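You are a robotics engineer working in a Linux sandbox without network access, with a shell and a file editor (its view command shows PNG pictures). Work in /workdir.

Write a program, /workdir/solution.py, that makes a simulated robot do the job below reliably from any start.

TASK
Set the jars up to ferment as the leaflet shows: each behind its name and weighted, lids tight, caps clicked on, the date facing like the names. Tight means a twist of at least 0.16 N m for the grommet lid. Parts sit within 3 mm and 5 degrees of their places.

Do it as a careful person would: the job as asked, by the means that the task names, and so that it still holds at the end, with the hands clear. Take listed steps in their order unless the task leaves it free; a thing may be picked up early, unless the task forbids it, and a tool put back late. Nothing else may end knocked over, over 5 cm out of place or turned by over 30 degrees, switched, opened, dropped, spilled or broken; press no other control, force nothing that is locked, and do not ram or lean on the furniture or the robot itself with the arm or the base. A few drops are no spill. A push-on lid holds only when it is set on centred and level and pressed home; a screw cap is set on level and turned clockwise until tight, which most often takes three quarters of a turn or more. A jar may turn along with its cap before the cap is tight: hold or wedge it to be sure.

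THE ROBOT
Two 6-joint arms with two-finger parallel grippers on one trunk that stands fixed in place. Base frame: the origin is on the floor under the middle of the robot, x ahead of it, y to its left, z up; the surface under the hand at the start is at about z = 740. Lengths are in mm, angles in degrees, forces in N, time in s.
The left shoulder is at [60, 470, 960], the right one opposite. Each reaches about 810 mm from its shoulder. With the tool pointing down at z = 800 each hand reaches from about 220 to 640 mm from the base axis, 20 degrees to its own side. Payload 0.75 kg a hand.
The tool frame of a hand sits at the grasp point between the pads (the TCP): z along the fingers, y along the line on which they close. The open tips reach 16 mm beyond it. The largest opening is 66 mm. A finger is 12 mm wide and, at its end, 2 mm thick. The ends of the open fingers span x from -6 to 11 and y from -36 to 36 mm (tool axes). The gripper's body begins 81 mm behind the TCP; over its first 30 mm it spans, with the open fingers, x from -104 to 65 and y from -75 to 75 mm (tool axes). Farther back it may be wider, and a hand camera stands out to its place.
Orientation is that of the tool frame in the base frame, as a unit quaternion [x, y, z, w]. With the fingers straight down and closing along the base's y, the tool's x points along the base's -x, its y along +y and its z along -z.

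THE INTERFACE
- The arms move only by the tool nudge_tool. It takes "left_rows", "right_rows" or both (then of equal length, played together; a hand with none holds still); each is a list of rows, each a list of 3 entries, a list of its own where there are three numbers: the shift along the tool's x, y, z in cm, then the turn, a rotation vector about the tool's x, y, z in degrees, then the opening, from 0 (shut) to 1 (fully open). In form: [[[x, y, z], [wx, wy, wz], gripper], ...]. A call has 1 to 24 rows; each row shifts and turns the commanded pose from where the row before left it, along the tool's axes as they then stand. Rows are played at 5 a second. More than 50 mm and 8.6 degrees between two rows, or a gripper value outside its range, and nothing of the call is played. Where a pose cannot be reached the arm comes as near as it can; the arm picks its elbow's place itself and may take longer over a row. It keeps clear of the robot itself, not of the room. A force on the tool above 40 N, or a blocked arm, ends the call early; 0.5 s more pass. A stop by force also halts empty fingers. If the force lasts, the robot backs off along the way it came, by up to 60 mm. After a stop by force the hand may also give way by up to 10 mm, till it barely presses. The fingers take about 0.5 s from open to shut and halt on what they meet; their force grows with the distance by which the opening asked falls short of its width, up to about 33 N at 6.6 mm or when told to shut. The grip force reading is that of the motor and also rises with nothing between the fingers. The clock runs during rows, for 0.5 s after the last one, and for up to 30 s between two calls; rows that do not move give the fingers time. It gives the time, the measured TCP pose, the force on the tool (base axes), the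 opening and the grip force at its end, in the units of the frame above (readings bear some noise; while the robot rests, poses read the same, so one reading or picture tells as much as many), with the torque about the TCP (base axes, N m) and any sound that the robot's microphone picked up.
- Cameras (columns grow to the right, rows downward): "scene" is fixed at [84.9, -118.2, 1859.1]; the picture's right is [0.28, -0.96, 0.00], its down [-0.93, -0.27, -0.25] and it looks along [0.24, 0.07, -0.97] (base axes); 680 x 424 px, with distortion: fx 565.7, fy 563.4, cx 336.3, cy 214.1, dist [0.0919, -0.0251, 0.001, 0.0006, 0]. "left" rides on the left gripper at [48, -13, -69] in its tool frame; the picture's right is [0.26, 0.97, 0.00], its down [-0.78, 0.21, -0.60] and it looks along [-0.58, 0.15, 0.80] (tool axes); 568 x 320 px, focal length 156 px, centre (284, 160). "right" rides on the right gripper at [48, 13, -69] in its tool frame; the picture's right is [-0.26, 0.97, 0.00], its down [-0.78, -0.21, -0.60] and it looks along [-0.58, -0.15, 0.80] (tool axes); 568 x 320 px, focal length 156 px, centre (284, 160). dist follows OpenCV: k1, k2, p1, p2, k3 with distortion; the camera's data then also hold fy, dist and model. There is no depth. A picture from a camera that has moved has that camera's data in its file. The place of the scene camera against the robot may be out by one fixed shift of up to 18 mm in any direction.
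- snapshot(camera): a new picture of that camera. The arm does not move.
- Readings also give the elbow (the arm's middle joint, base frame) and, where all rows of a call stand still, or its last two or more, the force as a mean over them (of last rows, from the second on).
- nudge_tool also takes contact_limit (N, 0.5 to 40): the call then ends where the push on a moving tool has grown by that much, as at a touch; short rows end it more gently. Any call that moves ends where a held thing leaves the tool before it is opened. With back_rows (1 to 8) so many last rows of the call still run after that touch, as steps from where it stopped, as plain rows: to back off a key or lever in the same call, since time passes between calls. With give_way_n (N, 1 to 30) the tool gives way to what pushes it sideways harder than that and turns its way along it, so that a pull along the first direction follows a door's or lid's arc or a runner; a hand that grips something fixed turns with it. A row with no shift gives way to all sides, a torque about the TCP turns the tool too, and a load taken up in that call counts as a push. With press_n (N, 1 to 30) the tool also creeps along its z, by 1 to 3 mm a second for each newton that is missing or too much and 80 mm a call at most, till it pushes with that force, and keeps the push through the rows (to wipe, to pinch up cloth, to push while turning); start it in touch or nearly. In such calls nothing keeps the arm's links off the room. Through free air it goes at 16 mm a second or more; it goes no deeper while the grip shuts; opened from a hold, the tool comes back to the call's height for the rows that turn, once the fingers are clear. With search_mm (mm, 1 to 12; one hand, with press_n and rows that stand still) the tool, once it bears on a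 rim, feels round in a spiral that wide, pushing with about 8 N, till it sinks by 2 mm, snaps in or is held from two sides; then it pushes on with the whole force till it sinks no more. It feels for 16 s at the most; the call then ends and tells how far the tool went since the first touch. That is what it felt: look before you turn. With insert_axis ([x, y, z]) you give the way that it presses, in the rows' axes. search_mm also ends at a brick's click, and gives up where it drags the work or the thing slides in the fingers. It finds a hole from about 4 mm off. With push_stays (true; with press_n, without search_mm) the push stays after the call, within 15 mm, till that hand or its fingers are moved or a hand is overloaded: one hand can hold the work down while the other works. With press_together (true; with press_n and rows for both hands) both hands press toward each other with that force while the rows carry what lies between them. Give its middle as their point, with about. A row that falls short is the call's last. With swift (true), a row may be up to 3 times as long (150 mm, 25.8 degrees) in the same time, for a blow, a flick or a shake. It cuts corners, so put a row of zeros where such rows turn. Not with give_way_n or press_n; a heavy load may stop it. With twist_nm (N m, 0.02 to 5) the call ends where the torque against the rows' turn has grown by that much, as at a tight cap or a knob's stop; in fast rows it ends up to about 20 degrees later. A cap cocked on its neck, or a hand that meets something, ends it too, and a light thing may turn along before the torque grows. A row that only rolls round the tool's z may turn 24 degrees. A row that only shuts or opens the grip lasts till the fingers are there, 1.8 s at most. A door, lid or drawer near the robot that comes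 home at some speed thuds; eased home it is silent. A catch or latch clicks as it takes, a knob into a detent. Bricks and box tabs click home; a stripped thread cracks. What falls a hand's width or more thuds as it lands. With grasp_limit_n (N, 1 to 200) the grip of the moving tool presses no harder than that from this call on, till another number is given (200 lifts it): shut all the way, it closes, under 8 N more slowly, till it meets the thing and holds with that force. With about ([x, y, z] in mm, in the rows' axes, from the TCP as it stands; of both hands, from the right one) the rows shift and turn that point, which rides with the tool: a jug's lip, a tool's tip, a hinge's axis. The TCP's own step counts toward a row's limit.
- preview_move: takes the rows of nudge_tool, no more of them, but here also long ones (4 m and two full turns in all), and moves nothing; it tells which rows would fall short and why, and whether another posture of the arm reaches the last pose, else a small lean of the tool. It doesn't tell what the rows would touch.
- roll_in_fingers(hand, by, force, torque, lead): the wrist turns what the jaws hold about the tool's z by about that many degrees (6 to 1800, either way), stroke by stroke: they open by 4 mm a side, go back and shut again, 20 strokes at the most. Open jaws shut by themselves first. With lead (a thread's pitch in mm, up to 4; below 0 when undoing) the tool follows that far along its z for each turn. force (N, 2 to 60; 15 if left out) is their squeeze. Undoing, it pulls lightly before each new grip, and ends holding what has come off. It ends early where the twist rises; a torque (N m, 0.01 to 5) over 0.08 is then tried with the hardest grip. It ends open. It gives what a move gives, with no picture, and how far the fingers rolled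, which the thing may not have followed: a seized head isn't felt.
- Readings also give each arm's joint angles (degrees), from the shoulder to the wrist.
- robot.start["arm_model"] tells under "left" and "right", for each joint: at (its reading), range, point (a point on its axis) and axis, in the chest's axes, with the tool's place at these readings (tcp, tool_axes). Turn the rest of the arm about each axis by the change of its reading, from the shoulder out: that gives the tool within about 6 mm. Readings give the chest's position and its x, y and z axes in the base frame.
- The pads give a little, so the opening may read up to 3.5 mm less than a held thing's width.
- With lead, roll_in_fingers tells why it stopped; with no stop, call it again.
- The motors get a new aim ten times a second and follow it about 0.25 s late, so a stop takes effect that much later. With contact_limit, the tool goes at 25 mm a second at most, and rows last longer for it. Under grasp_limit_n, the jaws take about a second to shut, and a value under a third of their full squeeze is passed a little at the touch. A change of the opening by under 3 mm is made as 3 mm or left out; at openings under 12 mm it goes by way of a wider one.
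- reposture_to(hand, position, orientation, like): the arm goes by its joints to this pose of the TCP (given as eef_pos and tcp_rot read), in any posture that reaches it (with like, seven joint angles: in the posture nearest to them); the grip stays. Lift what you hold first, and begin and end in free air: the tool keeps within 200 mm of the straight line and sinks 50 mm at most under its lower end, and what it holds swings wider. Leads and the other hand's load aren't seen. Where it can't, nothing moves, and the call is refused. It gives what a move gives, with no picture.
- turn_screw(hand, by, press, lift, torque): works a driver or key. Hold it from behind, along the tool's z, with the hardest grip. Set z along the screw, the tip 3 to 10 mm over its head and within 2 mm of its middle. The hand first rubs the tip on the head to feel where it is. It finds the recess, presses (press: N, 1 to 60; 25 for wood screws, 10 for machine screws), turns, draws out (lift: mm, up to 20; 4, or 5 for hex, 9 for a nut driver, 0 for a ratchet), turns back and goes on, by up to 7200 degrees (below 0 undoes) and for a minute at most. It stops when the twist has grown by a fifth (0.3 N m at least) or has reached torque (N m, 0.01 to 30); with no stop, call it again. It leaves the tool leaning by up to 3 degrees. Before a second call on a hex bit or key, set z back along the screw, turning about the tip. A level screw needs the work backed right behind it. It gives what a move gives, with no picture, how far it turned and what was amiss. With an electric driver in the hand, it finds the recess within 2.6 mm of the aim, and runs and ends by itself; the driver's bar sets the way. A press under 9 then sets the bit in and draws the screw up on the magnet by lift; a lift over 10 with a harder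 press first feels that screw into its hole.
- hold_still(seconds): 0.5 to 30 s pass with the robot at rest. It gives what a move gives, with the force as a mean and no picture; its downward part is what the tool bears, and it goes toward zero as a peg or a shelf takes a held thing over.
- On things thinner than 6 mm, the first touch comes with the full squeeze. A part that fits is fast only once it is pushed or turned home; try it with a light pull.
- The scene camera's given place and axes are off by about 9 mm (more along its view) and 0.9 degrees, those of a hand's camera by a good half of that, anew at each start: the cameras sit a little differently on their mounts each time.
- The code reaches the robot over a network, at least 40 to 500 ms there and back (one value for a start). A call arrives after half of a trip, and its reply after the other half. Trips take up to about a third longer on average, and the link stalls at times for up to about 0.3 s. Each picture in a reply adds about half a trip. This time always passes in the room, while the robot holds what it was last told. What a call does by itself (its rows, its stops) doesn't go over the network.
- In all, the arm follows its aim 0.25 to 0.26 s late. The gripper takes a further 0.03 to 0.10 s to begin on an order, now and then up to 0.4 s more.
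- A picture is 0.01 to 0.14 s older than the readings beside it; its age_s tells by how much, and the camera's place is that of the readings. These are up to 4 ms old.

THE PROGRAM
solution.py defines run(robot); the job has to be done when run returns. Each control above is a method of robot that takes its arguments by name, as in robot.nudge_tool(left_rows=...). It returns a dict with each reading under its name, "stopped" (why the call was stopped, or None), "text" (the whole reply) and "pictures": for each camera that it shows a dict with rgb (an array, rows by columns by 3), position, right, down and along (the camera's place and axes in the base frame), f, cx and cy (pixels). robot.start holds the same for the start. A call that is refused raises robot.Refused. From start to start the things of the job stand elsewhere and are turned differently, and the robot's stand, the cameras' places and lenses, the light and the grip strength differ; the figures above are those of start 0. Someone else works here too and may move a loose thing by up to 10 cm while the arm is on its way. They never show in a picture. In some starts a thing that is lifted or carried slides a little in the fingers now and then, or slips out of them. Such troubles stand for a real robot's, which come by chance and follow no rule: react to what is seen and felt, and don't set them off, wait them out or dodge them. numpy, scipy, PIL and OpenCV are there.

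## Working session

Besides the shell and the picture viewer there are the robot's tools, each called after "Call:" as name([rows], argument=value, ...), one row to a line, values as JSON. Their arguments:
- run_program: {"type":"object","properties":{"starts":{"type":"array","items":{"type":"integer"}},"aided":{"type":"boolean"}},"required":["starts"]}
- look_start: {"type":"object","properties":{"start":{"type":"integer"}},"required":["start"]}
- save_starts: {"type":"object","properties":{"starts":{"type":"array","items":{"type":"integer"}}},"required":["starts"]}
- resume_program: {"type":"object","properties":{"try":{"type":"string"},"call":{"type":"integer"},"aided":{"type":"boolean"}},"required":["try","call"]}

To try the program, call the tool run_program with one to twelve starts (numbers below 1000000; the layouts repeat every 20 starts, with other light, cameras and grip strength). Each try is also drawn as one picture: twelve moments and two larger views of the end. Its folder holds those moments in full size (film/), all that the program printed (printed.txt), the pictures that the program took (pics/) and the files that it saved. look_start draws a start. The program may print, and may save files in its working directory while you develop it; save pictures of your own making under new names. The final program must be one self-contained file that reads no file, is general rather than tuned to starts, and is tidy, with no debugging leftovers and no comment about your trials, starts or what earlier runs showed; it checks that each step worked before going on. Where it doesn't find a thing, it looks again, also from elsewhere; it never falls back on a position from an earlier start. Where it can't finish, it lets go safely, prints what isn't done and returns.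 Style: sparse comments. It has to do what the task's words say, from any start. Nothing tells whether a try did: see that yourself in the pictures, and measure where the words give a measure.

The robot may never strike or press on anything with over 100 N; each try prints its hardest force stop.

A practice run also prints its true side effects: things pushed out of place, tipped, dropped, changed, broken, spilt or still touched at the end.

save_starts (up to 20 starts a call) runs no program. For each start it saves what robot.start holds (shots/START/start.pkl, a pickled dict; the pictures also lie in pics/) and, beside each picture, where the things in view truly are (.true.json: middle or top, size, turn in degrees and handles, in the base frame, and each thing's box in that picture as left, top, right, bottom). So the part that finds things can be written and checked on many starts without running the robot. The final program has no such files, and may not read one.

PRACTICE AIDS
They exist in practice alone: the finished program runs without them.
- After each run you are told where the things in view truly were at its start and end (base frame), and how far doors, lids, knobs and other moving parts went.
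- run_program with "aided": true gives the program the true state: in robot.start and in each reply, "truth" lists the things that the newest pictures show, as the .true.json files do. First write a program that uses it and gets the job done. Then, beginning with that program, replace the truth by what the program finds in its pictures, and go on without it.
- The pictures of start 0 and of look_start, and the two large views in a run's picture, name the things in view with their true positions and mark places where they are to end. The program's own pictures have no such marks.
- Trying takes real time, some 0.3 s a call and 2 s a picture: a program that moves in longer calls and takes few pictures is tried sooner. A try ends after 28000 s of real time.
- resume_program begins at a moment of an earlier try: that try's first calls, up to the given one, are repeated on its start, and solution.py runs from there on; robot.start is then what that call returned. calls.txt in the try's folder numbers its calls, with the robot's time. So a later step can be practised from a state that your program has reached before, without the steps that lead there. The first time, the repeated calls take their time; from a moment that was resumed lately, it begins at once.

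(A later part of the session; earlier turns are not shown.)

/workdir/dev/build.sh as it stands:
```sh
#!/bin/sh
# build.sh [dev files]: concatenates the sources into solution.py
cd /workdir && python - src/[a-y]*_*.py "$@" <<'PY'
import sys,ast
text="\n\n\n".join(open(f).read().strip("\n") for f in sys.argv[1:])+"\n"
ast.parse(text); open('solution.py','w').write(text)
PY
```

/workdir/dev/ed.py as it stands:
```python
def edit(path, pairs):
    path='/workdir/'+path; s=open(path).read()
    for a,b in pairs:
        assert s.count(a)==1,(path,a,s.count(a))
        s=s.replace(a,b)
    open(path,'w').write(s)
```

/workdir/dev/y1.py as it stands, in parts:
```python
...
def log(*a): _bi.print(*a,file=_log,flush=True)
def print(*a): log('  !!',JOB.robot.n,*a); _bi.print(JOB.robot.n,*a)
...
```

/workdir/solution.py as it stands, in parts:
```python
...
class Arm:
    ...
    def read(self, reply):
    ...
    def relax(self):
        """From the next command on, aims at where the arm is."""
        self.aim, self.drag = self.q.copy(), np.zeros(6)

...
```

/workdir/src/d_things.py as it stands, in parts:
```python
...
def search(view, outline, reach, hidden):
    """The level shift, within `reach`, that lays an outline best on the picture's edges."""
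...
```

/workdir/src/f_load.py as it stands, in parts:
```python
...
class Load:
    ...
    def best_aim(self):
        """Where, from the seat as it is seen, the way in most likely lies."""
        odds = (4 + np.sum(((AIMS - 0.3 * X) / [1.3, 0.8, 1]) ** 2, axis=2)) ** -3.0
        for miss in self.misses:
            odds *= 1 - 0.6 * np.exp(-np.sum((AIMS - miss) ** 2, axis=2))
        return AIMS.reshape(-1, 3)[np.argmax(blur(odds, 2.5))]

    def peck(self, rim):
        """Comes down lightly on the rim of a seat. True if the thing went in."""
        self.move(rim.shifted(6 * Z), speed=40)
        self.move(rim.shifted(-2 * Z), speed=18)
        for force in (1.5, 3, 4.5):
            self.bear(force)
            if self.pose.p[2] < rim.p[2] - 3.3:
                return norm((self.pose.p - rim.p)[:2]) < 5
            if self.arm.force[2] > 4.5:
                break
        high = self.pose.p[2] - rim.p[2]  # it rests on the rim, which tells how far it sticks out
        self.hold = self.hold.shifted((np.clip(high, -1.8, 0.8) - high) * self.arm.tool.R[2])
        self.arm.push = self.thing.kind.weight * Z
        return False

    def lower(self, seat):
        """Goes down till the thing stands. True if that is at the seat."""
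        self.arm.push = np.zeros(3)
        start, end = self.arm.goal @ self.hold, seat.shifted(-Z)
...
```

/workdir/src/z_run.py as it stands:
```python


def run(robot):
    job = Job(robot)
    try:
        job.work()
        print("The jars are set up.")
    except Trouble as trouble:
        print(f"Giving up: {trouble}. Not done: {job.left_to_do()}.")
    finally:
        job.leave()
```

```bash
cd /workdir && sed -n '/== .* cap 0/,$p' runs/038_start1016/log.txt | cut -c1-130 | grep -vE "^    press" | head -120
```

```text
== 1068 cap 0
  1068 grasp cap right lean 0 at [ 259.2 -318.4  754. ] to [300.5   2.1 924.8] trim [ 0.2  0.5 -1.4  0.4  2.4 -0.1]
   1072 locate cap 0.86 moved [ 0.6 -2.1] e-t [ 1.2 -1.   0. ] tilt 0
   1074 locate cap 0.83 moved [-0.1  0.3] e-t [ 1.2 -0.7  0. ] tilt 0
   hold [-1.1  0.  18.4] open 36.8
   1082 held True shift [0.  0.2 0.9] turn [-0.1 -0.2  0. ] e-t [-0.6 -0.7  0.2] tilt 0 est 0.4
   1082 locate airlock 0.63 moved [0.5 0.1] e-t [-0.8  0.2 -0.2] tilt 0
    peck True [-1.5  0.4 -5.8] F 1.4 push -1.5 aim [0.2 0. ] 0.6
   1092 seated [-0.4  0.1 -0. ] F [ 0.  -1.7  8.4] e-t [-2.1 -0.5 -0.2] tilt 0
   let go at [-0.4 -0.8 -0.1] F [-2.7 -3.9  6.5]
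   1097 locate cap 0.96 moved [-0.1  0.6] e-t [-1.4  0.2 -0.2] tilt 0
   1107 locate cap 0.95 moved [-0.2 -0.9] e-t [-1.6 -0.7  0.8] tilt 0
== 1107 cap 1
  1107 grasp cap right lean 0 at [ 260.5 -393.4  754. ] to [301.3 -98.2 924.8] trim [-0.1  2.  -3.   0.9  3.   0.1]
   1111 locate cap 0.90 moved [ 0.2 -1.8] e-t [ 1.4 -0.8  0. ] tilt 0
   1113 locate cap 0.78 moved [0.6 0.1] e-t [ 2.  -0.7  0. ] tilt 0
   hold [ 1.7  0.  18.4] open 36.8
   1121 held True shift [0.1 0.1 0.7] turn [-0.1  0.1  0. ] e-t [-0.   0.2  0.1] tilt 1 est 1.0
   1121 locate airlock 0.69 moved [0.6 0.4] e-t [ 0.2  0.2 -0.2] tilt 0
    peck False [ 1.2 -0.3 -0.2] F 7.8 push 0.0 aim [0.2 0. ] 0.6
    peck False [ 1.2 -0.4 -0.1] F 6.5 push 0.0 aim [0.2 0. ] 0.8
    peck True [-0.9  0.  -5.8] F 2.7 push -3.0 aim [0.2 0. ] 0.9
   1136 seated [ 1.1  0.5 -0.1] F [0.2 0.4 6.4] e-t [-0.6 -0.1 -0.3] tilt 2
   let go at [ 1.2  0.6 -0.2] F [1.2 0.9 5.8]
   1141 locate cap 0.95 moved [-1.8 -0.6] e-t [-0.3 -0.1 -0.2] tilt 0
   1154 locate cap 0.91 moved [ 0.  -0.4] e-t [-0.3 -0.5  0.8] tilt 0
== 1154 cap 2
  1154 grasp cap right lean 0 at [ 263.1 -484.   754. ] to [ 303.1 -198.6  924.8] trim [-0.   1.  -2.2  0.8  2.5 -0.1]
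   1158 locate cap 0.10 moved [0. 0.] e-t [-60.9  -4.1   0. ] tilt 0
  !! 1158 the cap is not where it was.
  SEEK 1160 cap [ 263.1 -484.   754. ]
  -> [ 326.  -480.5  754. ] e-t [ 2.  -0.6  0. ] tilt 0
  1169 grasp cap right lean 0 at [ 326.  -480.5  754. ] to [ 303.1 -198.6  924.8] trim [ 0.8 -1.7 -0.1 -1.1  3.   1.9]
   1172 locate cap 0.79 moved [0.3 0.5] e-t [ 2.3 -0.1  0. ] tilt 0
   1174 locate cap 0.81 moved [-0.  -0.2] e-t [ 2.2 -0.4  0. ] tilt 0
   hold [-1.9  0.  18.5] open 36.6
   1182 held True shift [0.8 0.2 0.9] turn [-0.4 -0.1 -0. ] e-t [ 1.3 -0.1 -0.4] tilt 2 est 2.0
   1182 locate airlock 0.75 moved [1.1 0.2] e-t [ 1.6  0.6 -0.2] tilt 0
    peck False [1.2 0.  0.2] F 9.8 push 0.0 aim [0.2 0. ] 0.6
    peck False [ 0.6 -0.2 -0.2] F 8.3 push 0.0 aim [0.2 0. ] 0.8
    peck False [ 1.2 -0.1 -0.1] F 7.7 push 0.0 aim [0.2 0. ] 0.7
   1198 held True shift [-0.2 -0.1 -0.1] turn [-0.2  1.2  0. ] e-t [ 0.9 -0.2 -0. ] tilt 2 est 1.2
   1198 locate airlock 0.75 moved [0.1 0.4] e-t [ 0.7  0.1 -0.2] tilt 0
    peck False [ 1.5 -1.   0. ] F 10.1 push 0.0 aim [-0.8  0. ] 0.9
    peck False [ 2.1 -0.3 -1.7] F 5.8 push 0.0 aim [-0.8  0. ] 1.1
    peck False [ 0.3  0.8 -0.5] F 9.6 push 0.0 aim [-0.8  0. ] 1.4
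   1214 held True shift [-0.1  0.1  0.2] turn [-0.2  0.7  0. ] e-t [-0.4 -0.5 -0.3] tilt 1 est 0.8
   1214 locate airlock 0.95 moved [-1.2 -0.5] e-t [ 0.5 -0.4 -0.2] tilt 0
    peck False [ 1.6 -0.9  0.2] F 10.1 push 0.0 aim [-1.  0.] 1.1
    peck False [ 1.6 -0.6  0.1] F 7.4 push 0.0 aim [-1.  0.] 1.2
    peck False [ 1.7 -0.8 -0.2] F 5.7 push 0.0 aim [-1.  0.] 1.3
   1233 held True shift [-0.  -0.   0.3] turn [-0.2 -0.7 -0. ] e-t [ 0.2 -0.7 -0.3] tilt 1 est 0.9
   1233 locate airlock 0.89 moved [-0.3  0.3] e-t [ 0.3 -0.2 -0.2] tilt 0
    peck False [ 2.6 -1.   0.1] F 11.3 push 0.0 aim [2.  0.2] 1.4
    peck False [ 1.8 -1.2  0.3] F 10.4 push 0.0 aim [2.  0.2] 1.8
    peck False [ 1.1 -1.7  0.1] F 9.6 push 0.0 aim [2.  0.2] 1.8
   1251 held True shift [-0.2 -0.1 -0.3] turn [ 0.1  2.  -0. ] e-t [ 0.9 -1.  -0.7] tilt 2 est 2.1
   1251 locate airlock 0.81 moved [1.6 0.6] e-t [ 0.9  0.4 -0.2] tilt 0
    peck False [ 0.7 -1.   0.2] F 10.1 push 0.0 aim [1.5 0.8] 1.6
    peck False [ 1.6 -0.5 -1.3] F 8.9 push 0.0 aim [1.5 0.8] 1.3
    peck False [ 0.  -0.8 -1.8] F 6.6 push 0.0 aim [1.5 0.8] 1.4
   1270 held True shift [-0.6 -0.1 -0.5] turn [ 0.1  5.7 -0. ] e-t [ 0.9  0.2 -1.3] tilt 7 est 5.7
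   1270 locate airlock 0.67 moved [-0.  -0.2] e-t [ 0.9  0.2 -0.2] tilt 0
    peck False [ 2.5 -0.3 -0.2] F 8.8 push 0.0 aim [-1.8  0. ] 1.0
    peck False [ 1.2 -0.7 -0.6] F 6.5 push 0.0 aim [-1.8  0. ] 1.4
    peck False [ 2.4 -0.4 -0.5] F 8.1 push 0.0 aim [-1.8  0. ] 1.4
   1286 held True shift [-0.5  0.2  0.8] turn [ 0.6  0.2 -0. ] e-t [-0.1 -1.1 -0.3] tilt 1 est 0.5
   1286 locate airlock 0.91 moved [-1.8 -0.1] e-t [ 0.1  0.1 -0.2] tilt 0
    peck False [ 1.1 -1.4  0.4] F 11.3 push 0.0 aim [0.5 1.2] 1.7
    peck False [ 1.3 -1.5  0.3] F 10.0 push 0.0 aim [0.5 1.2] 1.5
    peck False [ 0.8 -2.   0.1] F 8.7 push 0.0 aim [0.5 1.2] 1.4
   1302 held True shift [-0.2  0.   0.2] turn [0.1 0.1 0. ] e-t [-0.2 -0.9  0.2] tilt 0 est 0.4
   1302 locate airlock 0.92 moved [ 0.1 -0.2] e-t [-0.9 -0.1 -0.2] tilt 0
    peck False [ 1.5 -1.1  0.5] F 10.9 push 0.0 aim [2. 1.] 1.2
    peck False [ 2.1 -0.7  0.5] F 10.1 push 0.0 aim [2. 1.] 1.3
    peck False [ 1.7 -0.2  0.4] F 9.7 push 0.0 aim [2. 1.] 1.6
   1318 held True shift [ 0.  -0.  -0.2] turn [-0.4  1.2  0. ] e-t [ 0.3 -0.5  0.3] tilt 1 est 1.2
   1318 locate airlock 0.67 moved [ 1.4 -0. ] e-t [ 0.5 -0.1 -0.2] tilt 0
    peck False [2.2 0.6 0.4] F 11.9 push 0.0 aim [0.2 1.5] 1.6
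    peck False [ 2.3 -0.2  0.4] F 11.1 push 0.0 aim [0.2 1.5] 1.8
    peck False [ 1.4 -0.5  0.2] F 8.4 push 0.0 aim [0.2 1.5] 1.9
   1334 held True shift [-0.  -0.1 -0.1] turn [-0.3  0.6  0. ] e-t [ 0.6 -0.4 -0.4] tilt 1 est 0.6
   1334 locate airlock 0.74 moved [-0.   0.1] e-t [ 0.5  0.  -0.2] tilt 0
    peck False [ 1.6 -0.5  0.2] F 9.3 push 0.0 aim [-2.2  0.2] 1.8
    peck False [ 2.  -0.8 -0. ] F 9.2 push 0.0 aim [-2.2  0.2] 1.7
    peck False [ 2.3 -0.6  0.1] F 8.8 push 0.0 aim [-2.2  0.2] 1.8
   1350 held True shift [-0.1  0.   0.3] turn [ 0.3 -0.6  0. ] e-t [-0.4 -1.4  0. ] tilt 1 est 0.4
   1350 locate airlock 0.88 moved [-1.4 -0.1] e-t [-1.  -0.1 -0.2] tilt 0
    peck False [ 1.4 -0.5  0.4] F 7.9 push 0.0 aim [-1.5  1.2] 2.0
    peck False [ 1.7 -1.3  0.5] F 9.1 push 0.0 aim [-1.5  1.2] 1.8
    peck False [ 2.2 -1.5  0.5] F 10.8 push 0.0 aim [-1.5  1.2] 1.8
   1367 held True shift [-0.1  0.   0.1] turn [ 0.2 -0.   0. ] e-t [-0.1 -1.8 -0.4] tilt 0 est 0.2
   1367 locate airlock 0.90 moved [-0.1  0. ] e-t [-1.1 -0.1 -0.2] tilt 0
    peck False [ 1.4 -1.4  0.4] F 8.9 push 0.0 aim [-0.8  1.8] 1.9
    peck False [ 1.7 -1.7  0.5] F 10.0 push 0.0 aim [-0.8  1.8] 1.7
    peck False [ 1.6 -1.8  0.5] F 9.9 push 0.0 aim [-0.8  1.8] 1.7
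  !! 1379 the cap did not go into its seat.
   1385 held True shift [-0.1 -0.1 -0. ] turn [-0.2 -0.7 -0. ] e-t [ 2.6 -0.2  1.1] tilt 0 est 0.6
  !! 1391 stopped in row 2 (right hand): the force on the tool passed its limit at 40 N (the readings are from after the stop); th
   1396 held True shift [ 0.3  0.1 -0.2] turn [-0.2  0.5  0. ] e-t [ 0.9  0.  -0.7] tilt 2 est 2.3
   1396 locate airlock 0.70 moved [1.7 0.3] e-t [ 0.7  0.3 -0.2] tilt 0
    peck False [ 1.6 -0.8  0.1] F 11.4 push 0.0 aim [2.  1.2] 1.7
    peck False [ 0.9 -1.4  0.2] F 8.5 push 0.0 aim [2.  1.2] 1.7
    peck False [ 1.  -1.  -0.2] F 9.5 push 0.0 aim [2.  1.2] 1.5
   1413 held True shift [-0.2  0.  -0.4] turn [-0.1  3.   0. ] e-t [ 0.7 -0.3 -0.9] tilt 4 est 3.1
   1413 locate airlock 0.70 moved [ 0.2 -0.4] e-t [ 0.8 -0.1 -0.2] tilt 0
    peck False [ 0.8 -1.6 -0.1] F 7.6 push 0.0 aim [-0.8  1.8] 1.3
    peck False [ 2.5 -1.6 -0.4] F 8.9 push 0.0 aim [-0.8  1.8] 1.2
    peck False [ 1.9 -0.8 -0.1] F 8.1 push 0.0 aim [-0.8  1.8] 1.6
   1429 held True shift [-0.1  0.   0.3] turn [ 0.4 -0.5 -0. ] e-t [ 0.4 -0.1 -1. ] tilt 0 est 0.6
   1429 locate airlock 0.86 moved [-1.9  0. ] e-t [-0.1 -0.1 -0.2] tilt 0
    peck False [ 1.3  0.9 -0.1] F 10.4 push 0.0 aim [ 1. -2.] 1.7
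    peck False [2.3 1.5 0. ] F 9.0 push 0.0 aim [ 1. -2.] 1.6
    peck False [2.1 1.  0. ] F 8.1 push 0.0 aim [ 1. -2.] 1.8
   1445 held True shift [-0.1 -0.   0.3] turn [ 0.1 -0.8  0. ] e-t [ 0.4 -0.6 -0.5] tilt 1 est 0.7
   1445 locate airlock 0.86 moved [-0.1 -0.1] e-t [-1.2 -0.1 -0.2] tilt 0
    peck False [0.8 0.  0.1] F 9.2 push 0.0 aim [4.  0.2] 1.9
    peck False [0.6 0.3 0.3] F 10.5 push 0.0 aim [4.  0.2] 1.6
    peck False [ 0.4 -0.5 -0. ] F 9.6 push 0.0 aim [4.  0.2] 1.3
   1461 held True shift [ 0.1 -0.  -0.2] turn [-0.5  0.4  0. ] e-t [ 0.4  0.4 -0.9] tilt 1 est 0.4
```

```bash
cd /workdir && cat dev/m1.py; python dev/m1.py 038_start1016 1378 1393 right cap 2>&1 | cut -c1-220; sed -n '/^   1461 held/,$p' runs/038_start1016/log.txt | cut -c1-130
```

```text
import sys; sys.path.insert(0,'/workdir/dev')
from lib import *
run=sys.argv[1]; a,b=map(int,sys.argv[2:4]); h=sys.argv[4]
n=0; ims=[]
for name,kw,r in load(run):
    if name in('note','start','refused'): continue
    n+=1
    if a<=n<=b:
        if name=='snapshot':
            t=[ (x['name'],x.get('centre'),x.get('tilt')) for x in r.get('truth',[]) if sys.argv[5] in x['name']]
            print(n,'snap',t); ims.append(r['pictures'][h]['rgb'][...,::-1])
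        else:
            print(n,r[h+'_eef_pos'],'open',r[h+'_opening'],r[h+'_finger_force'],'F',r[h+'_contact_force'],r['stopped'],[l for l in r['text'].split('\n') if 'heard' in l])
while len(ims)%2: ims.append(ims[0]*0)
cv2.imwrite('/workdir/view/t.png',np.vstack([np.hstack(ims[i:i+2]) for i in range(0,len(ims),2)]))
1378 [298.1, -209.4, 944.5] open 36.6 30.1 F [0.7, -1.0, 9.9] None []
1379 [295.3, -210.6, 960.5] open 36.6 30.0 F [-0.1, 0.0, -2.7] None []
1380 [293.4, -212.9, 985.5] open 36.6 29.7 F [0.0, 0.3, -1.8] None []
1381 [293.6, -213.0, 986.4] open 36.6 30.0 F [-0.5, -0.7, -1.5] None []
1382 [322.2, -480.7, 786.0] open 36.6 30.1 F [1.2, 0.8, 1.2] None []
1383 [323.0, -482.5, 785.8] open 36.6 29.9 F [0.8, 0.2, 1.0] None []
1384 [315.5, -479.8, 789.8] open 36.6 30.0 F [0.7, 0.4, 1.8] None []
1385 snap [('dust cap', [301.0, 1.0, 930.0], 0), ('dust cap', [300.0, -99.0, 930.0], 0), ('dust cap', [320.0, -480.0, 782.0], 0)]
1386 [314.3, -480.1, 790.2] open 36.6 29.9 F [-2.3, 0.9, -1.2] None []
1387 [315.3, -480.3, 783.1] open 36.6 30.0 F [0.8, 0.5, 1.7] None []
1388 [313.7, -480.5, 773.4] open 36.6 30.0 F [0.4, -0.1, 0.2] None []
1389 [314.1, -480.7, 770.2] open 36.6 29.6 F [-10.3, 0.3, 31.5] None []
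1390 [314.1, -480.7, 770.2] open 36.6 29.8 F [-10.8, -0.4, 37.2] None []
1391 [313.8, -480.4, 770.4] open 36.6 30.1 F [-1.6, 0.3, 6.6] stopped in row 2 (right hand): the force on the tool passed its limit at 40 N (the readings are from after the stop); the commanded pose is now the measured o
1392 [312.6, -480.1, 803.6] open 36.6 29.7 F [-0.6, -0.1, -2.0] None []
1393 [312.6, -479.5, 804.4] open 36.6 30.1 F [-0.6, 0.0, -2.5] None []
   1461 held True shift [ 0.1 -0.  -0.2] turn [-0.5  0.4  0. ] e-t [ 0.4  0.4 -0.9] tilt 1 est 0.4
   1461 locate airlock 0.75 moved [1.6 0. ] e-t [ 0.4 -0.1 -0.2] tilt 0
    peck False [ 3.  -2.3 -0.6] F 7.6 push 0.0 aim [-1.  2.] 1.0
    peck False [ 1.9 -1.5 -0.6] F 6.5 push 0.0 aim [-1.  2.] 1.6
    peck True [-0.2 -0.7 -5. ] F 0.1 push -1.5 aim [-1.  2.] 1.7
   1474 seated [ 1.2 -0.1 -0.5] F [ 0.5 -0.5  7.2] e-t [ 0.5 -0.6 -0.7] tilt 3
    press 1 [ 1.2 -0.1 -0.5] [ 0.8 -0.2  7.7] False
   let go at [ 1.2 -0.1 -0.5] F [ 0.8 -0.2  7.7]
   1479 locate cap 0.95 moved [1.2 0.9] e-t [ 0.6 -0.5 -0.2] tilt 0
    press 6 [-0.2  0.8  0.5] [-0.3  1.  12.2] False
    press 9 [-0.   0.6  0.4] [ 0.2  1.  15.3] False
    press 12 [0.4 0.2 0.3] [ 0.2  1.2 18.6] False
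    press 15 [-0.4  0.2 -0.6] [ 0.   1.5 20.4] True
    press 9 [-0.6  0.1 -0.6] [ 0.4  1.2 12.7] True
    press 3 [-0.6  0.1 -0.6] [-0.1  0.5  7.2] True
    press 1 [-0.7 -0.2 -0.5] [-0.2 -0.3  4.7] True
   1492 locate cap 0.96 moved [-0.3 -0.8] e-t [ 0.3 -0.4  0.8] tilt 0
DONE
real 2696 calls 1493
```

```bash
cd /workdir && for r in 1035:762 1016:861; do n=${r%:*}; c=${r#*:}; echo "### $n"; awk -v c="$c" '/^== /{buf=""} {buf=buf"\n"$0} $1=="!!" && $2==c {print buf; exit}' runs/038_start$n/log.txt | cut -c1-125 | head -48;  grep -A9 "!! $c" runs/038_start$n/log.txt | cut -c1-125; done
```

```text
### 1035

== 504 lid 1
  504 grasp lid right lean 10 at [537.3 -79.7 754. ] to [ 534.7 -162.6  754. ] trim [ 0.2  0.9 -0.  -0.3  0.2  0.3]
   507 locate lid 0.87 moved [-0.3  0.6] e-t [0.2 0.5 0.5] tilt 0
   510 locate lid 0.79 moved [-0.  -0.1] e-t [0.2 0.4 0.5] tilt 0
   hold [ 2.7  0.  21.8] open 55.4
   520 held True shift [-0.3  0.1 -0.7] turn [0.4 0.6 0. ] e-t [ 0.9 -0.7 -1.3] tilt 0 est 0.9
   let go at [ 1.3 -1.6 -0.6] F [1.1 0.3 4.3]
   529 locate lid 0.82 moved [0.9 1.4] e-t [0.5 0.7 0.5] tilt 0
  529 grasp lid right lean 0 at [ 537.1 -164.   754. ] to [ 402.7 -100.8  858.3] trim [-0.1  1.1 -0.4 -0.4  0.4  0. ]
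   532 locate lid 0.78 moved [-0.3 -1. ] e-t [ 0.2 -0.3  0.5] tilt 0
   537 locate lid 0.78 moved [ 0.1 -0.1] e-t [ 0.3 -0.4  0.5] tilt 0
   hold [ 0.7  0.  22. ] open 53.4
   546 held True shift [0.7 0.  0.4] turn [-0.  -0.5 -0. ] e-t [ 0.4 -0.7 -0.7] tilt 1 est 0.8
   546 locate jar1 0.55 moved [-1.4  0.5] e-t [-0.4  1.1  0. ] tilt 0
    peck False [ 0.   0.4 -1. ] F 8.5 push 0.0 aim [0.2 0. ] 0.6
    peck False [-0.6  0.7 -1. ] F 8.5 push 0.0 aim [0.2 0. ] 0.4
    peck False [ 0.8  0.2 -0.9] F 9.4 push 0.0 aim [0.2 0. ] 0.1
   564 held True shift [ 0.2 -0.1  0.2] turn [-0.2 -1.1 -0. ] e-t [ 1.2 -1.2 -1. ] tilt 0 est 0.8
   564 locate jar1 0.44 moved [0. 0.] e-t [-0.4  1.1  0. ] tilt 0
   568 held True shift [ 0.1  0.  -0.1] turn [ 0.3 -0.1  0. ] e-t [ 1.4 -1.1 -0.8] tilt 0 est 1.2
    peck False [ 0.2 -1.4 -0.9] F 7.0 push 0.0 aim [ 1.  -0.2] 0.3
    peck False [ 0.8 -1.7 -1.3] F 7.9 push 0.0 aim [ 1.  -0.2] 0.3
    peck False [-0.4 -1.8 -1.3] F 5.3 push 0.0 aim [ 1.  -0.2] 0.4
   585 held True shift [ 0.3 -0.   0.1] turn [-0.1 -1.6  0. ] e-t [ 1.1 -0.8 -0.2] tilt 1 est 1.4
   585 locate jar1 0.46 moved [-0.1  0.5] e-t [-0.6  1.6  0. ] tilt 0
    peck False [-0.4  1.4 -1. ] F 9.2 push 0.0 aim [1.2 0. ] 0.2
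    peck False [-0.3  0.9 -0.9] F 5.6 push 0.0 aim [1.2 0. ] 0.0
    peck False [-0.7  0.8 -0.9] F 10.6 push 0.0 aim [1.2 0. ] -0.1
   602 held True shift [0.1 0.1 0.2] turn [ 0.3 -0.8  0. ] e-t [ 1.  -0.8  0.5] tilt 1 est 0.8
   602 locate jar1 0.49 moved [ 0.1 -0.2] e-t [-1.4  1.4  0. ] tilt 0
    peck False [-0.   0.9 -0.7] F 6.6 push 0.0 aim [ 1.5 -0.2] -0.3
    peck False [ 0.2  0.5 -1.1] F 5.8 push 0.0 aim [ 1.5 -0.2] -0.2
    peck False [-0.3  0.3 -0.9] F 9.5 push 0.0 aim [ 1.5 -0.2] -0.1
   623 held True shift [ 0.2 -0.1 -0. ] turn [-0. -1.  0.] e-t [ 0.5 -1.3 -0.6] tilt 0 est 0.8
   623 locate jar1 0.50 moved [ 0.3 -0.3] e-t [-1.1  1.1  0. ] tilt 0
    peck False [ 0.1 -0.2 -0.9] F 10.6 push 0.0 aim [-0.8 -0.5] -0.2
    peck False [ 1.9 -0.3 -1.3] F 6.9 push 0.0 aim [-0.8 -0.5] -0.1
    peck False [ 0.5 -0.8 -1. ] F 6.4 push 0.0 aim [-0.8 -0.5] 0.5
   641 held True shift [0.2 0.  0.1] turn [ 0.1 -1.   0. ] e-t [ 0.9 -1.3 -0.7] tilt 1 est 1.5
   641 locate jar1 0.53 moved [ 0.3 -0.1] e-t [-0.9  0.9  0. ] tilt 0
    peck False [ 1.9 -1.4 -1.4] F 9.4 push 0.0 aim [-1.5 -0.2] 0.5
    peck False [ 0.3 -0.5 -1. ] F 8.0 push 0.0 aim [-1.5 -0.2] 0.9
    peck False [ 0.3 -0.6 -1.1] F 5.3 push 0.0 aim [-1.5 -0.2] 0.7
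   658 held True shift [-0.1 -0.1  0.1] turn [-0.1  0.1 -0. ] e-t [ 0.5 -0.8 -0.1] tilt 1 est 0.4
   658 locate jar1 0.52 moved [-0.2  0.4] e-t [-1.1  1.3  0. ] tilt 0
    peck False [ 0.6 -0.1 -0.8] F 6.3 push 0.0 aim [-1.8  0.5] 0.6
    peck False [ 2.3 -0.5 -1. ] F 8.7 push 0.0 aim [-1.8  0.5] 0.6
  !! 762 the lid did not go into its seat.
   767 held True shift [0.1 0.  0.1] turn [ 0.  -0.7  0. ] e-t [ 0.8 -1.  -0.7] tilt 1 est 0.6
   767 locate jar1 0.49 moved [-0.3  1.5] e-t [-0.1  1.3  0. ] tilt 0
    peck False [ 1.9  0.5 -1.1] F 8.9 push 0.0 aim [3.5 1. ] -0.1
    peck False [ 0.6  1.  -0.8] F 4.7 push 0.0 aim [3.5 1. ] 0.5
    peck False [ 2.1  0.9 -0.9] F 9.2 push 0.0 aim [3.5 1. ] 0.6
   786 held True shift [0.2 0.  0.1] turn [ 0.1 -1.   0. ] e-t [ 0.9 -1.3 -0.7] tilt 1 est 0.9
   786 locate jar1 0.39 moved [0. 0.] e-t [-1.1  1.3  0. ] tilt 0
   790 held True shift [-0.1 -0.1  0.1] turn [-0.3  0.3 -0. ] e-t [ 0.6 -1.  -0.6] tilt 1 est 0.9
    peck False [ 0.9  0.7 -0.7] F 6.1 push 0.0 aim [-3.2 -0.2] 1.0
### 1016

== 628 lid 0
  628 grasp lid right lean 15 at [465.  -16.5 754. ] to [445.4 -65.8 754. ] trim [-0.4  0.7 -0.4  0.8  0.9 -0.7]
   632 locate lid 0.89 moved [-1.2  2.1] e-t [-0.1  2.1  0.5] tilt 0
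   634 locate lid 0.92 moved [-0.  -0.4] e-t [-0.2  1.7  0.5] tilt 0
   hold [ 2.1  0.  20.3] open 55.0
   642 held True shift [-1.  0.  1.] turn [-0.1  0.2 -0. ] e-t [-0.4  1.3  0.7] tilt 0 est 0.4
   let go at [-0.1 -0.3  1. ] F [-1.7 -1.2 12.1]
   651 locate lid 0.94 moved [1.4 1.4] e-t [0.3 2.  0.5] tilt 0
  651 grasp lid right lean 0 at [446.7 -64.7 754. ] to [300.4   0.  858.3] trim [ 0.   0.7 -0.1  0.5  0.8 -0.2]
   654 locate lid 0.88 moved [-0.6 -0.6] e-t [-0.3  1.4  0.5] tilt 0
   656 locate lid 0.90 moved [0.2 0. ] e-t [-0.   1.4  0.5] tilt 0
   hold [ 0.4  0.  19.8] open 54.5
   665 held True shift [ 1.  -0.1  2.2] turn [ 0.  -0.6  0. ] e-t [-1.9 -0.9  0.5] tilt 1 est 1.0
   665 locate jar0 0.70 moved [-2.2  0.5] e-t [-2.7  0.6  0. ] tilt 0
    peck False [ 0.3 -0.5  0.3] F 8.0 push 0.0 aim [0.2 0. ] 0.6
    peck False [0.9 0.4 0.2] F 8.4 push 0.0 aim [0.2 0. ] 0.5
    peck False [1.2 0.3 0.3] F 7.0 push 0.0 aim [0.2 0. ] 0.6
   681 held True shift [0.1 0.  0. ] turn [ 0.1 -0.1  0. ] e-t [-2.  -1.2  0.7] tilt 0 est 0.3
   681 locate jar0 0.70 moved [0.1 0.1] e-t [-2.6  0.6  0. ] tilt 0
    peck False [ 1.5 -0.9  0.2] F 10.1 push 0.0 aim [-0.8  0. ] 0.8
    peck False [ 1.3 -0.6 -0. ] F 8.8 push 0.0 aim [-0.8  0. ] 1.0
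    peck False [ 0.3 -0.3  0.3] F 4.9 push 0.0 aim [-0.8  0. ] 1.1
   697 held True shift [ 0.  -0.1  0. ] turn [-0.2  0.2 -0. ] e-t [-0.6 -0.4  0.8] tilt 1 est 0.4
   697 locate jar0 0.70 moved [1. 1.] e-t [-1.6  0.7  0. ] tilt 0
    peck False [0.4 0.1 0. ] F 6.6 push 0.0 aim [1.8 0. ] 0.9
    peck False [-0.3  0.1  0.2] F 6.5 push 0.0 aim [1.8 0. ] 0.7
    peck False [-0.6  0.3  0.3] F 6.1 push 0.0 aim [1.8 0. ] 0.4
   714 held True shift [ 0.1 -0.   0.1] turn [ 0.1 -0.8  0. ] e-t [-0.8 -0.4  0.1] tilt 1 est 0.9
   714 locate jar0 0.70 moved [ 0.2 -0.3] e-t [-1.4  0.4  0. ] tilt 0
    peck False [ 0.9 -0.7 -0. ] F 9.1 push 0.0 aim [-1.2  0.5] 0.1
    peck False [ 0.2 -0.1  0.3] F 6.2 push 0.0 aim [-1.2  0.5] 0.4
    peck False [ 0.7 -0.1 -0. ] F 11.3 push 0.0 aim [-1.2  0.5] 0.3
   730 held True shift [ 0. -0.  0.] turn [ 0.1 -0.2  0. ] e-t [-2.  -1.1 -0.1] tilt 1 est 0.4
   730 locate jar0 0.67 moved [-0.9 -0.9] e-t [-2.3 -0.6  0. ] tilt 0
    peck False [0.7 0.3 0.1] F 9.3 push 0.0 aim [ 2.2 -0.2] 0.4
    peck False [0.5 0.1 0.1] F 8.1 push 0.0 aim [ 2.2 -0.2] 0.5
    peck False [-0.7 -0.3 -0.3] F 7.6 push 0.0 aim [ 2.2 -0.2] 0.5
   747 held True shift [0.1 0.  0. ] turn [ 0.1 -0.7 -0. ] e-t [-2.  -0.9  0. ] tilt 1 est 0.7
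   747 locate jar0 0.66 moved [-0.   0.2] e-t [-2.3 -0.4  0. ] tilt 0
    peck False [ 1.5 -0.5  0.2] F 8.2 push 0.0 aim [-2.2  0. ] 0.1
    peck False [ 0.9 -0.1  0.3] F 10.0 push 0.0 aim [-2.2  0. ] 0.5
    peck False [0.5 0.2 0.1] F 5.8 push 0.0 aim [-2.2  0. ] 0.6
   765 held True shift [ 0.  -0.1 -0. ] turn [-0.2  0.4 -0. ] e-t [-1.3 -0.4  0.1] tilt 1 est 0.5
   765 locate jar0 0.74 moved [1.1 1.2] e-t [-1.2  0.8  0. ] tilt 0
    peck False [ 0.6 -0.5  0.3] F 7.2 push 0.0 aim [1.5 1.2] 0.6
    peck False [ 0.7 -0.2  0.1] F 6.3 push 0.0 aim [1.5 1.2] 0.6
    peck False [ 0.6 -0.4 -0.1] F 6.8 push 0.0 aim [1.5 1.2] 0.6
  !! 861 the lid did not go into its seat.
   866 held True shift [0.1 0.1 0.1] turn [ 0.2 -0.7  0. ] e-t [-1.8 -0.8  0.3] tilt 1 est 0.8
   866 locate jar0 0.69 moved [-0.9 -0.7] e-t [-2.6 -0.3  0. ] tilt 0
    peck False [0.9 0.  0.3] F 7.6 push 0.0 aim [-3.2  0.2] 1.4
    peck False [ 0.5 -0.2 -0. ] F 7.2 push 0.0 aim [-3.2  0.2] 1.3
    peck False [ 0.5 -0.1  0.3] F 8.2 push 0.0 aim [-3.2  0.2] 1.0
   884 held True shift [ 0.  -0.1 -0.1] turn [-0.2  0.1 -0. ] e-t [-2.  -0.6 -0.2] tilt 0 est 0.2
   884 locate jar0 0.64 moved [-0.2  0.1] e-t [-2.7 -0.2  0. ] tilt 0
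    peck False [ 1.2 -0.1  0.1] F 6.4 push 0.0 aim [ 3.5 -1. ] 0.9
    peck False [1.  0.2 0. ] F 9.7 push 0.0 aim [ 3.5 -1. ] 1.0
```

```bash
cd /workdir && cat runs/03[34]_*/printed.txt | sed 's/^[0-9]* //' | cut -c1-70 | sort | uniq -c | sort -rn; cat > dev/n2.py <<'E'
import glob,re,sys,collections,numpy as np
S=collections.defaultdict(list)
for f in sorted(glob.glob('/workdir/runs/0*_start*/log.txt')):
    r=f.split('/')[-2]
    if r[:3] not in sys.argv[1:]: continue
    kind=None
    for l in open(f):
        if l.startswith('=='): kind=l.split()[2]; S[kind].append([0,r])
        elif l.strip().startswith('peck'): S[kind][-1][0]+=1
for k,v in S.items():
    n=np.array([a for a,_ in v]); print(k,len(n),'mean',n.mean().round(1),'pct50/75/90',np.percentile(n,[50,75,90]),sorted(v)[-5:])
E
python dev/n2.py 027 029 031 038
```

```text
     22 The jars are set up.
      5 the jar is not where it was.
      4 the lid is not where it was.
      4 the cap and its seat are not in sight.
      3 no arm can bring the cap to its place.
      2 stopped in row 4 (right hand): the held thing left the tool; the comma
      1 the cap did not click.
      1 stopped in row 7 (right hand): the held thing left the tool; the comma
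      1 stopped in row 4 (left hand): the held thing left the tool; the comman
      1 stopped in row 3 (right hand): the held thing left the tool; the comma
      1 stopped in row 1 (left hand): the held thing left the tool; the comman
      1 Giving up: the cap could not be fitted. Not done: cap (left pocket), c
      1 Giving up: not all parts were found. Not done: slate (slot), jar (righ
slate 32 mean 3.2 pct50/75/90 [1. 4. 7.] [[7, '029_start100'], [7, '038_start1011'], [8, '029_start113'], [10, '031_start133'], [19, '027_start55']]
jar 96 mean 1.0 pct50/75/90 [1. 1. 1.] [[1, '038_start122'], [1, '038_start133'], [1, '038_start133'], [1, '038_start133'], [2, '029_start100']]
weight 96 mean 1.0 pct50/75/90 [1. 1. 1.] [[1, '038_start122'], [1, '038_start133'], [1, '038_start133'], [1, '038_start133'], [3, '031_start122']]
lid 95 mean 5.1 pct50/75/90 [ 2.  4. 16.] [[22, '038_start1016'], [23, '029_start100'], [33, '038_start109'], [44, '038_start1016'], [64, '038_start1035']]
airlock 93 mean 3.2 pct50/75/90 [1. 2. 4.] [[7, '038_start1035'], [8, '027_start51'], [9, '029_start113'], [10, '038_start1011'], [130, '027_start33']]
cap 93 mean 3.1 pct50/75/90 [1. 2. 4.] [[8, '027_start51'], [11, '029_start115'], [20, '031_start122'], [37, '027_start33'], [51, '038_start1016']]
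```

```bash
cd /workdir && for r in 1035:762 1016:861; do n=${r%:*}; c=${r#*:}; echo "### $n"; sed -n "/!! $c /,/seated/p" runs/038_start$n/log.txt | cut -c1-125 | tail -9; done; for r in 133:364 122:524; do n=${r%:*}; c=${r#*:}; echo "### $n"; grep -B8 -A10 "!! $c " runs/038_start$n/log.txt | cut -c1-150; done
```

```text
### 1035
   924 locate jar1 0.60 moved [-0.2 -0. ] e-t [-0.7  1.8  0. ] tilt 0
    peck False [ 0.2  0.5 -0.7] F 6.0 push 0.0 aim [3.2 0.8] 0.1
    peck False [ 0.4  1.3 -0.8] F 7.8 push 0.0 aim [3.2 0.8] 0.1
    peck False [ 0.9  2.  -0.8] F 5.5 push 0.0 aim [3.2 0.8] 0.2
   940 held True shift [ 0.2 -0.   0.1] turn [-0.1 -0.9  0. ] e-t [ 0.8 -0.9 -0.6] tilt 1 est 1.1
   940 locate jar1 0.34 moved [0. 0.] e-t [-0.7  1.8  0. ] tilt 0
   944 held True shift [-0.1  0.2 -0.1] turn [0.4 0.2 0. ] e-t [ 0.7 -0.6  0.3] tilt 1 est 0.5
    peck True [-0.2 -0.2 -4.1] F 1.0 push -1.5 aim [-1.  -2.2] 0.4
   951 seated [ 0.2 -0.8 -0.7] F [-1.7 -0.4  5.3] e-t [ 0.5 -1.3 -0.9] tilt 0
### 1016
   884 locate jar0 0.64 moved [-0.2  0.1] e-t [-2.7 -0.2  0. ] tilt 0
    peck False [ 1.2 -0.1  0.1] F 6.4 push 0.0 aim [ 3.5 -1. ] 0.9
    peck False [1.  0.2 0. ] F 9.7 push 0.0 aim [ 3.5 -1. ] 1.0
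    peck False [1.2 0.2 0.2] F 11.5 push 0.0 aim [ 3.5 -1. ] 1.0
   900 held True shift [-0.  -0.   0.1] turn [-0.  -0.9  0. ] e-t [-1.   0.3  0.9] tilt 1 est 0.8
   900 locate jar0 0.77 moved [1.  0.3] e-t [-1.7  1.1  0. ] tilt 0
    peck False [0.6 0.4 0.4] F 8.1 push 0.0 aim [ 0. -2.] 1.0
    peck True [-0.8  0.9 -5.5] F 3.7 push -1.5 aim [ 0. -2.] 0.9
   912 seated [-1.6 -1.   0.2] F [-2.2 -2.8  9.5] e-t [-1.5 -0.8  0. ] tilt 0
### 133
   347 seated [ 0.4  0.4 -0.3] F [ 0.3  0.7 10.2] e-t [ 0.3  0.1 -0.3] tilt 0
   let go at [ 0.4  0.4 -0.3] F [ 0.3  0.7 10.2]
   351 locate weight 0.93 moved [-0.2 -0. ] e-t [0.1 0.1 0. ] tilt 0
== 351 lid 2
  351 grasp lid right lean 20 at [539.7 -51.  754. ] to [ 475.9 -301.3  754. ] trim [-0.1  0.8  0.9  0.2 -0.1 -0.3]
   356 locate lid 0.92 moved [-0.1  0.9] e-t [0.6 1.3 0.5] tilt 0
   358 locate lid 0.90 moved [-0.1 -0. ] e-t [0.5 1.3 0.5] tilt 0
   hold [ 3.8  0.  22.3] open 55.2
  !! 364 stopped in row 13 (right hand): the held thing left the tool; the commanded pose is now the measured one.
  SEEK 366 lid [ 470.5 -301.7  754. ]
  -> [ 470.9 -303.1  754. ] e-t [ 1.2 -0.8  0.5] tilt 0
  375 grasp lid right lean 0 at [ 470.9 -303.1  754. ] to [391.8 -51.3 858.3] trim [ 0.   0.9  1.  -0.3  0.  -0. ]
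   379 locate lid 0.90 moved [-0.6  1.4] e-t [0.6 0.6 0.5] tilt 0
   381 locate lid 0.87 moved [0.1 0.2] e-t [0.7 0.7 0.5] tilt 0
   hold [-1.   0.  19.5] open 53.5
   390 held True shift [-0.4  0.  -2.6] turn [ 0.   2.3 -0. ] e-t [1.4 0.2 0.3] tilt 3 est 2.7
   390 locate jar2 0.65 moved [0.9 0.6] e-t [ 0.8 -0.4  0. ] tilt 0
    peck False [ 0.7 -1.9 -0.5] F 10.0 push 0.0 aim [0.2 0. ] 0.6
    peck False [ 0.5 -1.7 -0.4] F 9.2 push 0.0 aim [0.2 0. ] 0.6
### 122
   hold [ 4.2  0.  21.9] open 53.6
   505 held True shift [0.1 0.  1.9] turn [ 0.2  0.4 -0. ] e-t [-0.   0.2  0.6] tilt 1 est 0.1
   let go at [1.4 0.2 0.8] F [-1.2  0.9 10.2]
   514 locate lid 0.93 moved [ 0.3 -0.4] e-t [ 0.5 -0.2  0.5] tilt 0
  514 grasp lid left lean 0 at [492.5 102.3 754. ] to [347.    1.8 858.3] trim [-0.1  1.4  0.  -0.5  0.4 -0. ]
   517 locate lid 0.93 moved [-0.7  0.5] e-t [-0.2  0.2  0.5] tilt 0
   519 locate lid 0.90 moved [ 0.9 -0.5] e-t [ 0.7 -0.3  0.5] tilt 0
   hold [ 0.8  0.  21.2] open 53.2
  !! 524 stopped in row 4 (left hand): the held thing left the tool; the commanded pose is now the measured one.
  SEEK 526 lid [490.4 105.  754. ]
  -> [490.7 103.7 754. ] e-t [-0.3 -0.8  0.5] tilt 0
  535 grasp lid left lean 0 at [490.7 103.7 754. ] to [347.    1.8 858.3] trim [ 0.1  1.5 -0.1 -0.6  0.4 -0.1]
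   538 locate lid 0.92 moved [0.1 1. ] e-t [-0.2  0.2  0.5] tilt 0
   540 locate lid 0.87 moved [0.1 0.1] e-t [-0.2  0.3  0.5] tilt 0
   hold [-2.   0.  19.6] open 53.2
   549 held True shift [-0.6 -0.1  1.2] turn [ 0.   0.1 -0. ] e-t [0.3 0.1 0.6] tilt 0 est 0.6
   549 locate jar0 0.63 moved [-0.5 -0.9] e-t [-0.7 -0.2  0. ] tilt 0
    peck False [ 0.   2.6 -0.1] F 6.7 push 0.0 aim [0.2 0. ] 0.6
    peck False [ 0.5  2.4 -0.1] F 4.6 push 0.0 aim [0.2 0. ] 0.4
```

```bash
cd /workdir && cat > dev/n3.py <<'E'
import glob,re,sys,collections,numpy as np
np.set_printoptions(precision=1,suppress=True,linewidth=200)
S=collections.defaultdict(list)
vec=lambda s:np.array(list(map(float,re.findall(r'-?\d+\.?\d*',s))))
for f in sorted(glob.glob('/workdir/runs/0*_start*/log.txt')):
    r=f.split('/')[-2]
    if r[:3] not in sys.argv[1:]: continue
    kind=None; aim=None
    for l in open(f):
        if l.startswith('=='): kind=l.split()[2]; n=0
        elif ' grasp ' in l: arm=l.split()[3]; to=vec(re.search(r'to \[(.*?)\]',l)[1])
        elif l.strip().startswith('peck') and 'aim' in l:
            n+=1; B=re.findall(r'\[(.*?)\]',l); e=vec(B[0]); aim=vec(B[1]); ov=float(l.split()[-1])
        elif ' seated ' in l and aim is not None:
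            S[kind].append((arm,n,aim[0]+e[0]-ov,aim[1]+e[1],r))
for k,v in S.items():
    for arm in ('left','right'):
        a=np.array([x[1:4] for x in v if x[0]==arm])
        if len(a): print(k,arm,len(a),'mean',a[:,1:].mean(0),'sd',a[:,1:].std(0),'n>3:',[tuple(np.round(x,1).tolist()) for x in a if x[0]>6])
E
python dev/n3.py 029 031 038
```

```text
slate right 14 mean [-0.2 -0.5] sd [0.6 0.5] n>3: [(10.0, 0.6, -0.8), (7.0, -0.3, -1.4)]
jar left 28 mean [-2.1 -0.2] sd [0.7 0.5] n>3: []
jar right 13 mean [-1.7  0. ] sd [0.4 0.3] n>3: []
weight left 29 mean [-2.  -0.1] sd [1.3 0.5] n>3: []
weight right 13 mean [-1.9 -0.2] sd [0.9 0.6] n>3: []
lid left 13 mean [-1.5  0. ] sd [0.5 0.6] n>3: [(7.0, -1.2, -0.8)]
lid right 29 mean [-1.  0.] sd [0.8 0.9] n>3: [(22.0, -0.6, -1.6), (44.0, -1.7, -1.1), (7.0, -0.8, -0.4), (64.0, -1.6, -2.4), (19.0, -0.6, 0.6), (33.0, 0.4, 0.7)]
airlock right 42 mean [-1.8 -0. ] sd [1.  0.5] n>3: [(10.0, -0.2, -0.1), (7.0, -1.6, 0.0), (7.0, -0.3, -0.5)]
cap left 3 mean [-1.6 -0.5] sd [0.2 0.4] n>3: []
cap right 39 mean [-1.5  0.3] sd [0.8 0.5] n>3: [(20.0, -1.9, -0.2), (51.0, -2.9, 1.3)]
```

```bash
cd /workdir && sed -i 's/S\[kind\].append((arm,n,aim\[0\]+e\[0\]-ov,aim\[1\]+e\[1\],r))/S[kind].append((arm,n,aim[0],aim[1],r))/; s/x\[0\]>6/x[0]>3/' dev/n3.py && python dev/n3.py 029 031 038 | cut -c1-600
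```

```text
slate right 14 mean [ 0.5 -0.1] sd [0.4 0.1] n>3: [(4.0, 0.8, -0.2), (4.0, 1.0, -0.2), (4.0, 0.8, -0.2), (10.0, 1.5, -0.2), (7.0, 0.5, 0.0), (4.0, 0.8, -0.2)]
jar left 28 mean [0.2 0. ] sd [0. 0.] n>3: []
jar right 13 mean [0.2 0. ] sd [0. 0.] n>3: []
weight left 29 mean [0.2 0. ] sd [0. 0.] n>3: []
weight right 13 mean [0.2 0. ] sd [0. 0.] n>3: []
lid left 13 mean [0.2 0. ] sd [0. 0.] n>3: [(7.0, 0.2, 0.0), (4.0, 0.2, 0.0)]
lid right 29 mean [ 0.4 -0.1] sd [0.6 0.7] n>3: [(4.0, 0.5, 0.2), (22.0, 1.0, -1.5), (44.0, 0.0, -2.0), (7.0, 1.5, -0.5), (64.0, -1.0, -2.2), (19.0, 2.0, 0.8), (33.0, 2.5, 1.0)]
airlock right 42 mean [0.2 0. ] sd [0.2 0.1] n>3: [(4.0, -0.2, 0.2), (4.0, 0.2, 0.0), (10.0, 0.5, 0.8), (7.0, -0.5, 0.0), (7.0, 1.0, -0.2), (4.0, 0.8, -0.2)]
cap left 3 mean [0.2 0. ] sd [0. 0.] n>3: []
cap right 39 mean [0.1 0.1] sd [0.4 0.3] n>3: [(6.0, 0.2, 0.0), (20.0, -2.0, 0.5), (51.0, -1.0, 2.0)]
```

```bash
cd /workdir && python - <<'E'
exec(open('/workdir/dev/ed.py').read())
edit('src/f_load.py',[("[1.3, 0.8, 1]","[1.2, 1.1, 1]"),
('''                return False
        for force in (2, 4, 7, 10):
''','''                return False
        if self.arm.force[2] > 20:
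            self.arm.relax()
        for force in (2, 4, 7, 10):
''')])
E
dev/build.sh src/z_run.py && awk 'length>120{print FILENAME": "FNR}' solution.py; python -c "import solution" && cp solution.py backup/solution_039.py && rm -rf backup/src_039 && cp -r src backup/src_039 && grep -n "truth\|open(\|pickle\|log(" solution.py | head
```

```text
297:WHITE = np.log(255 + 12)
380:        self.log = np.log(self.smooth + 12)
```

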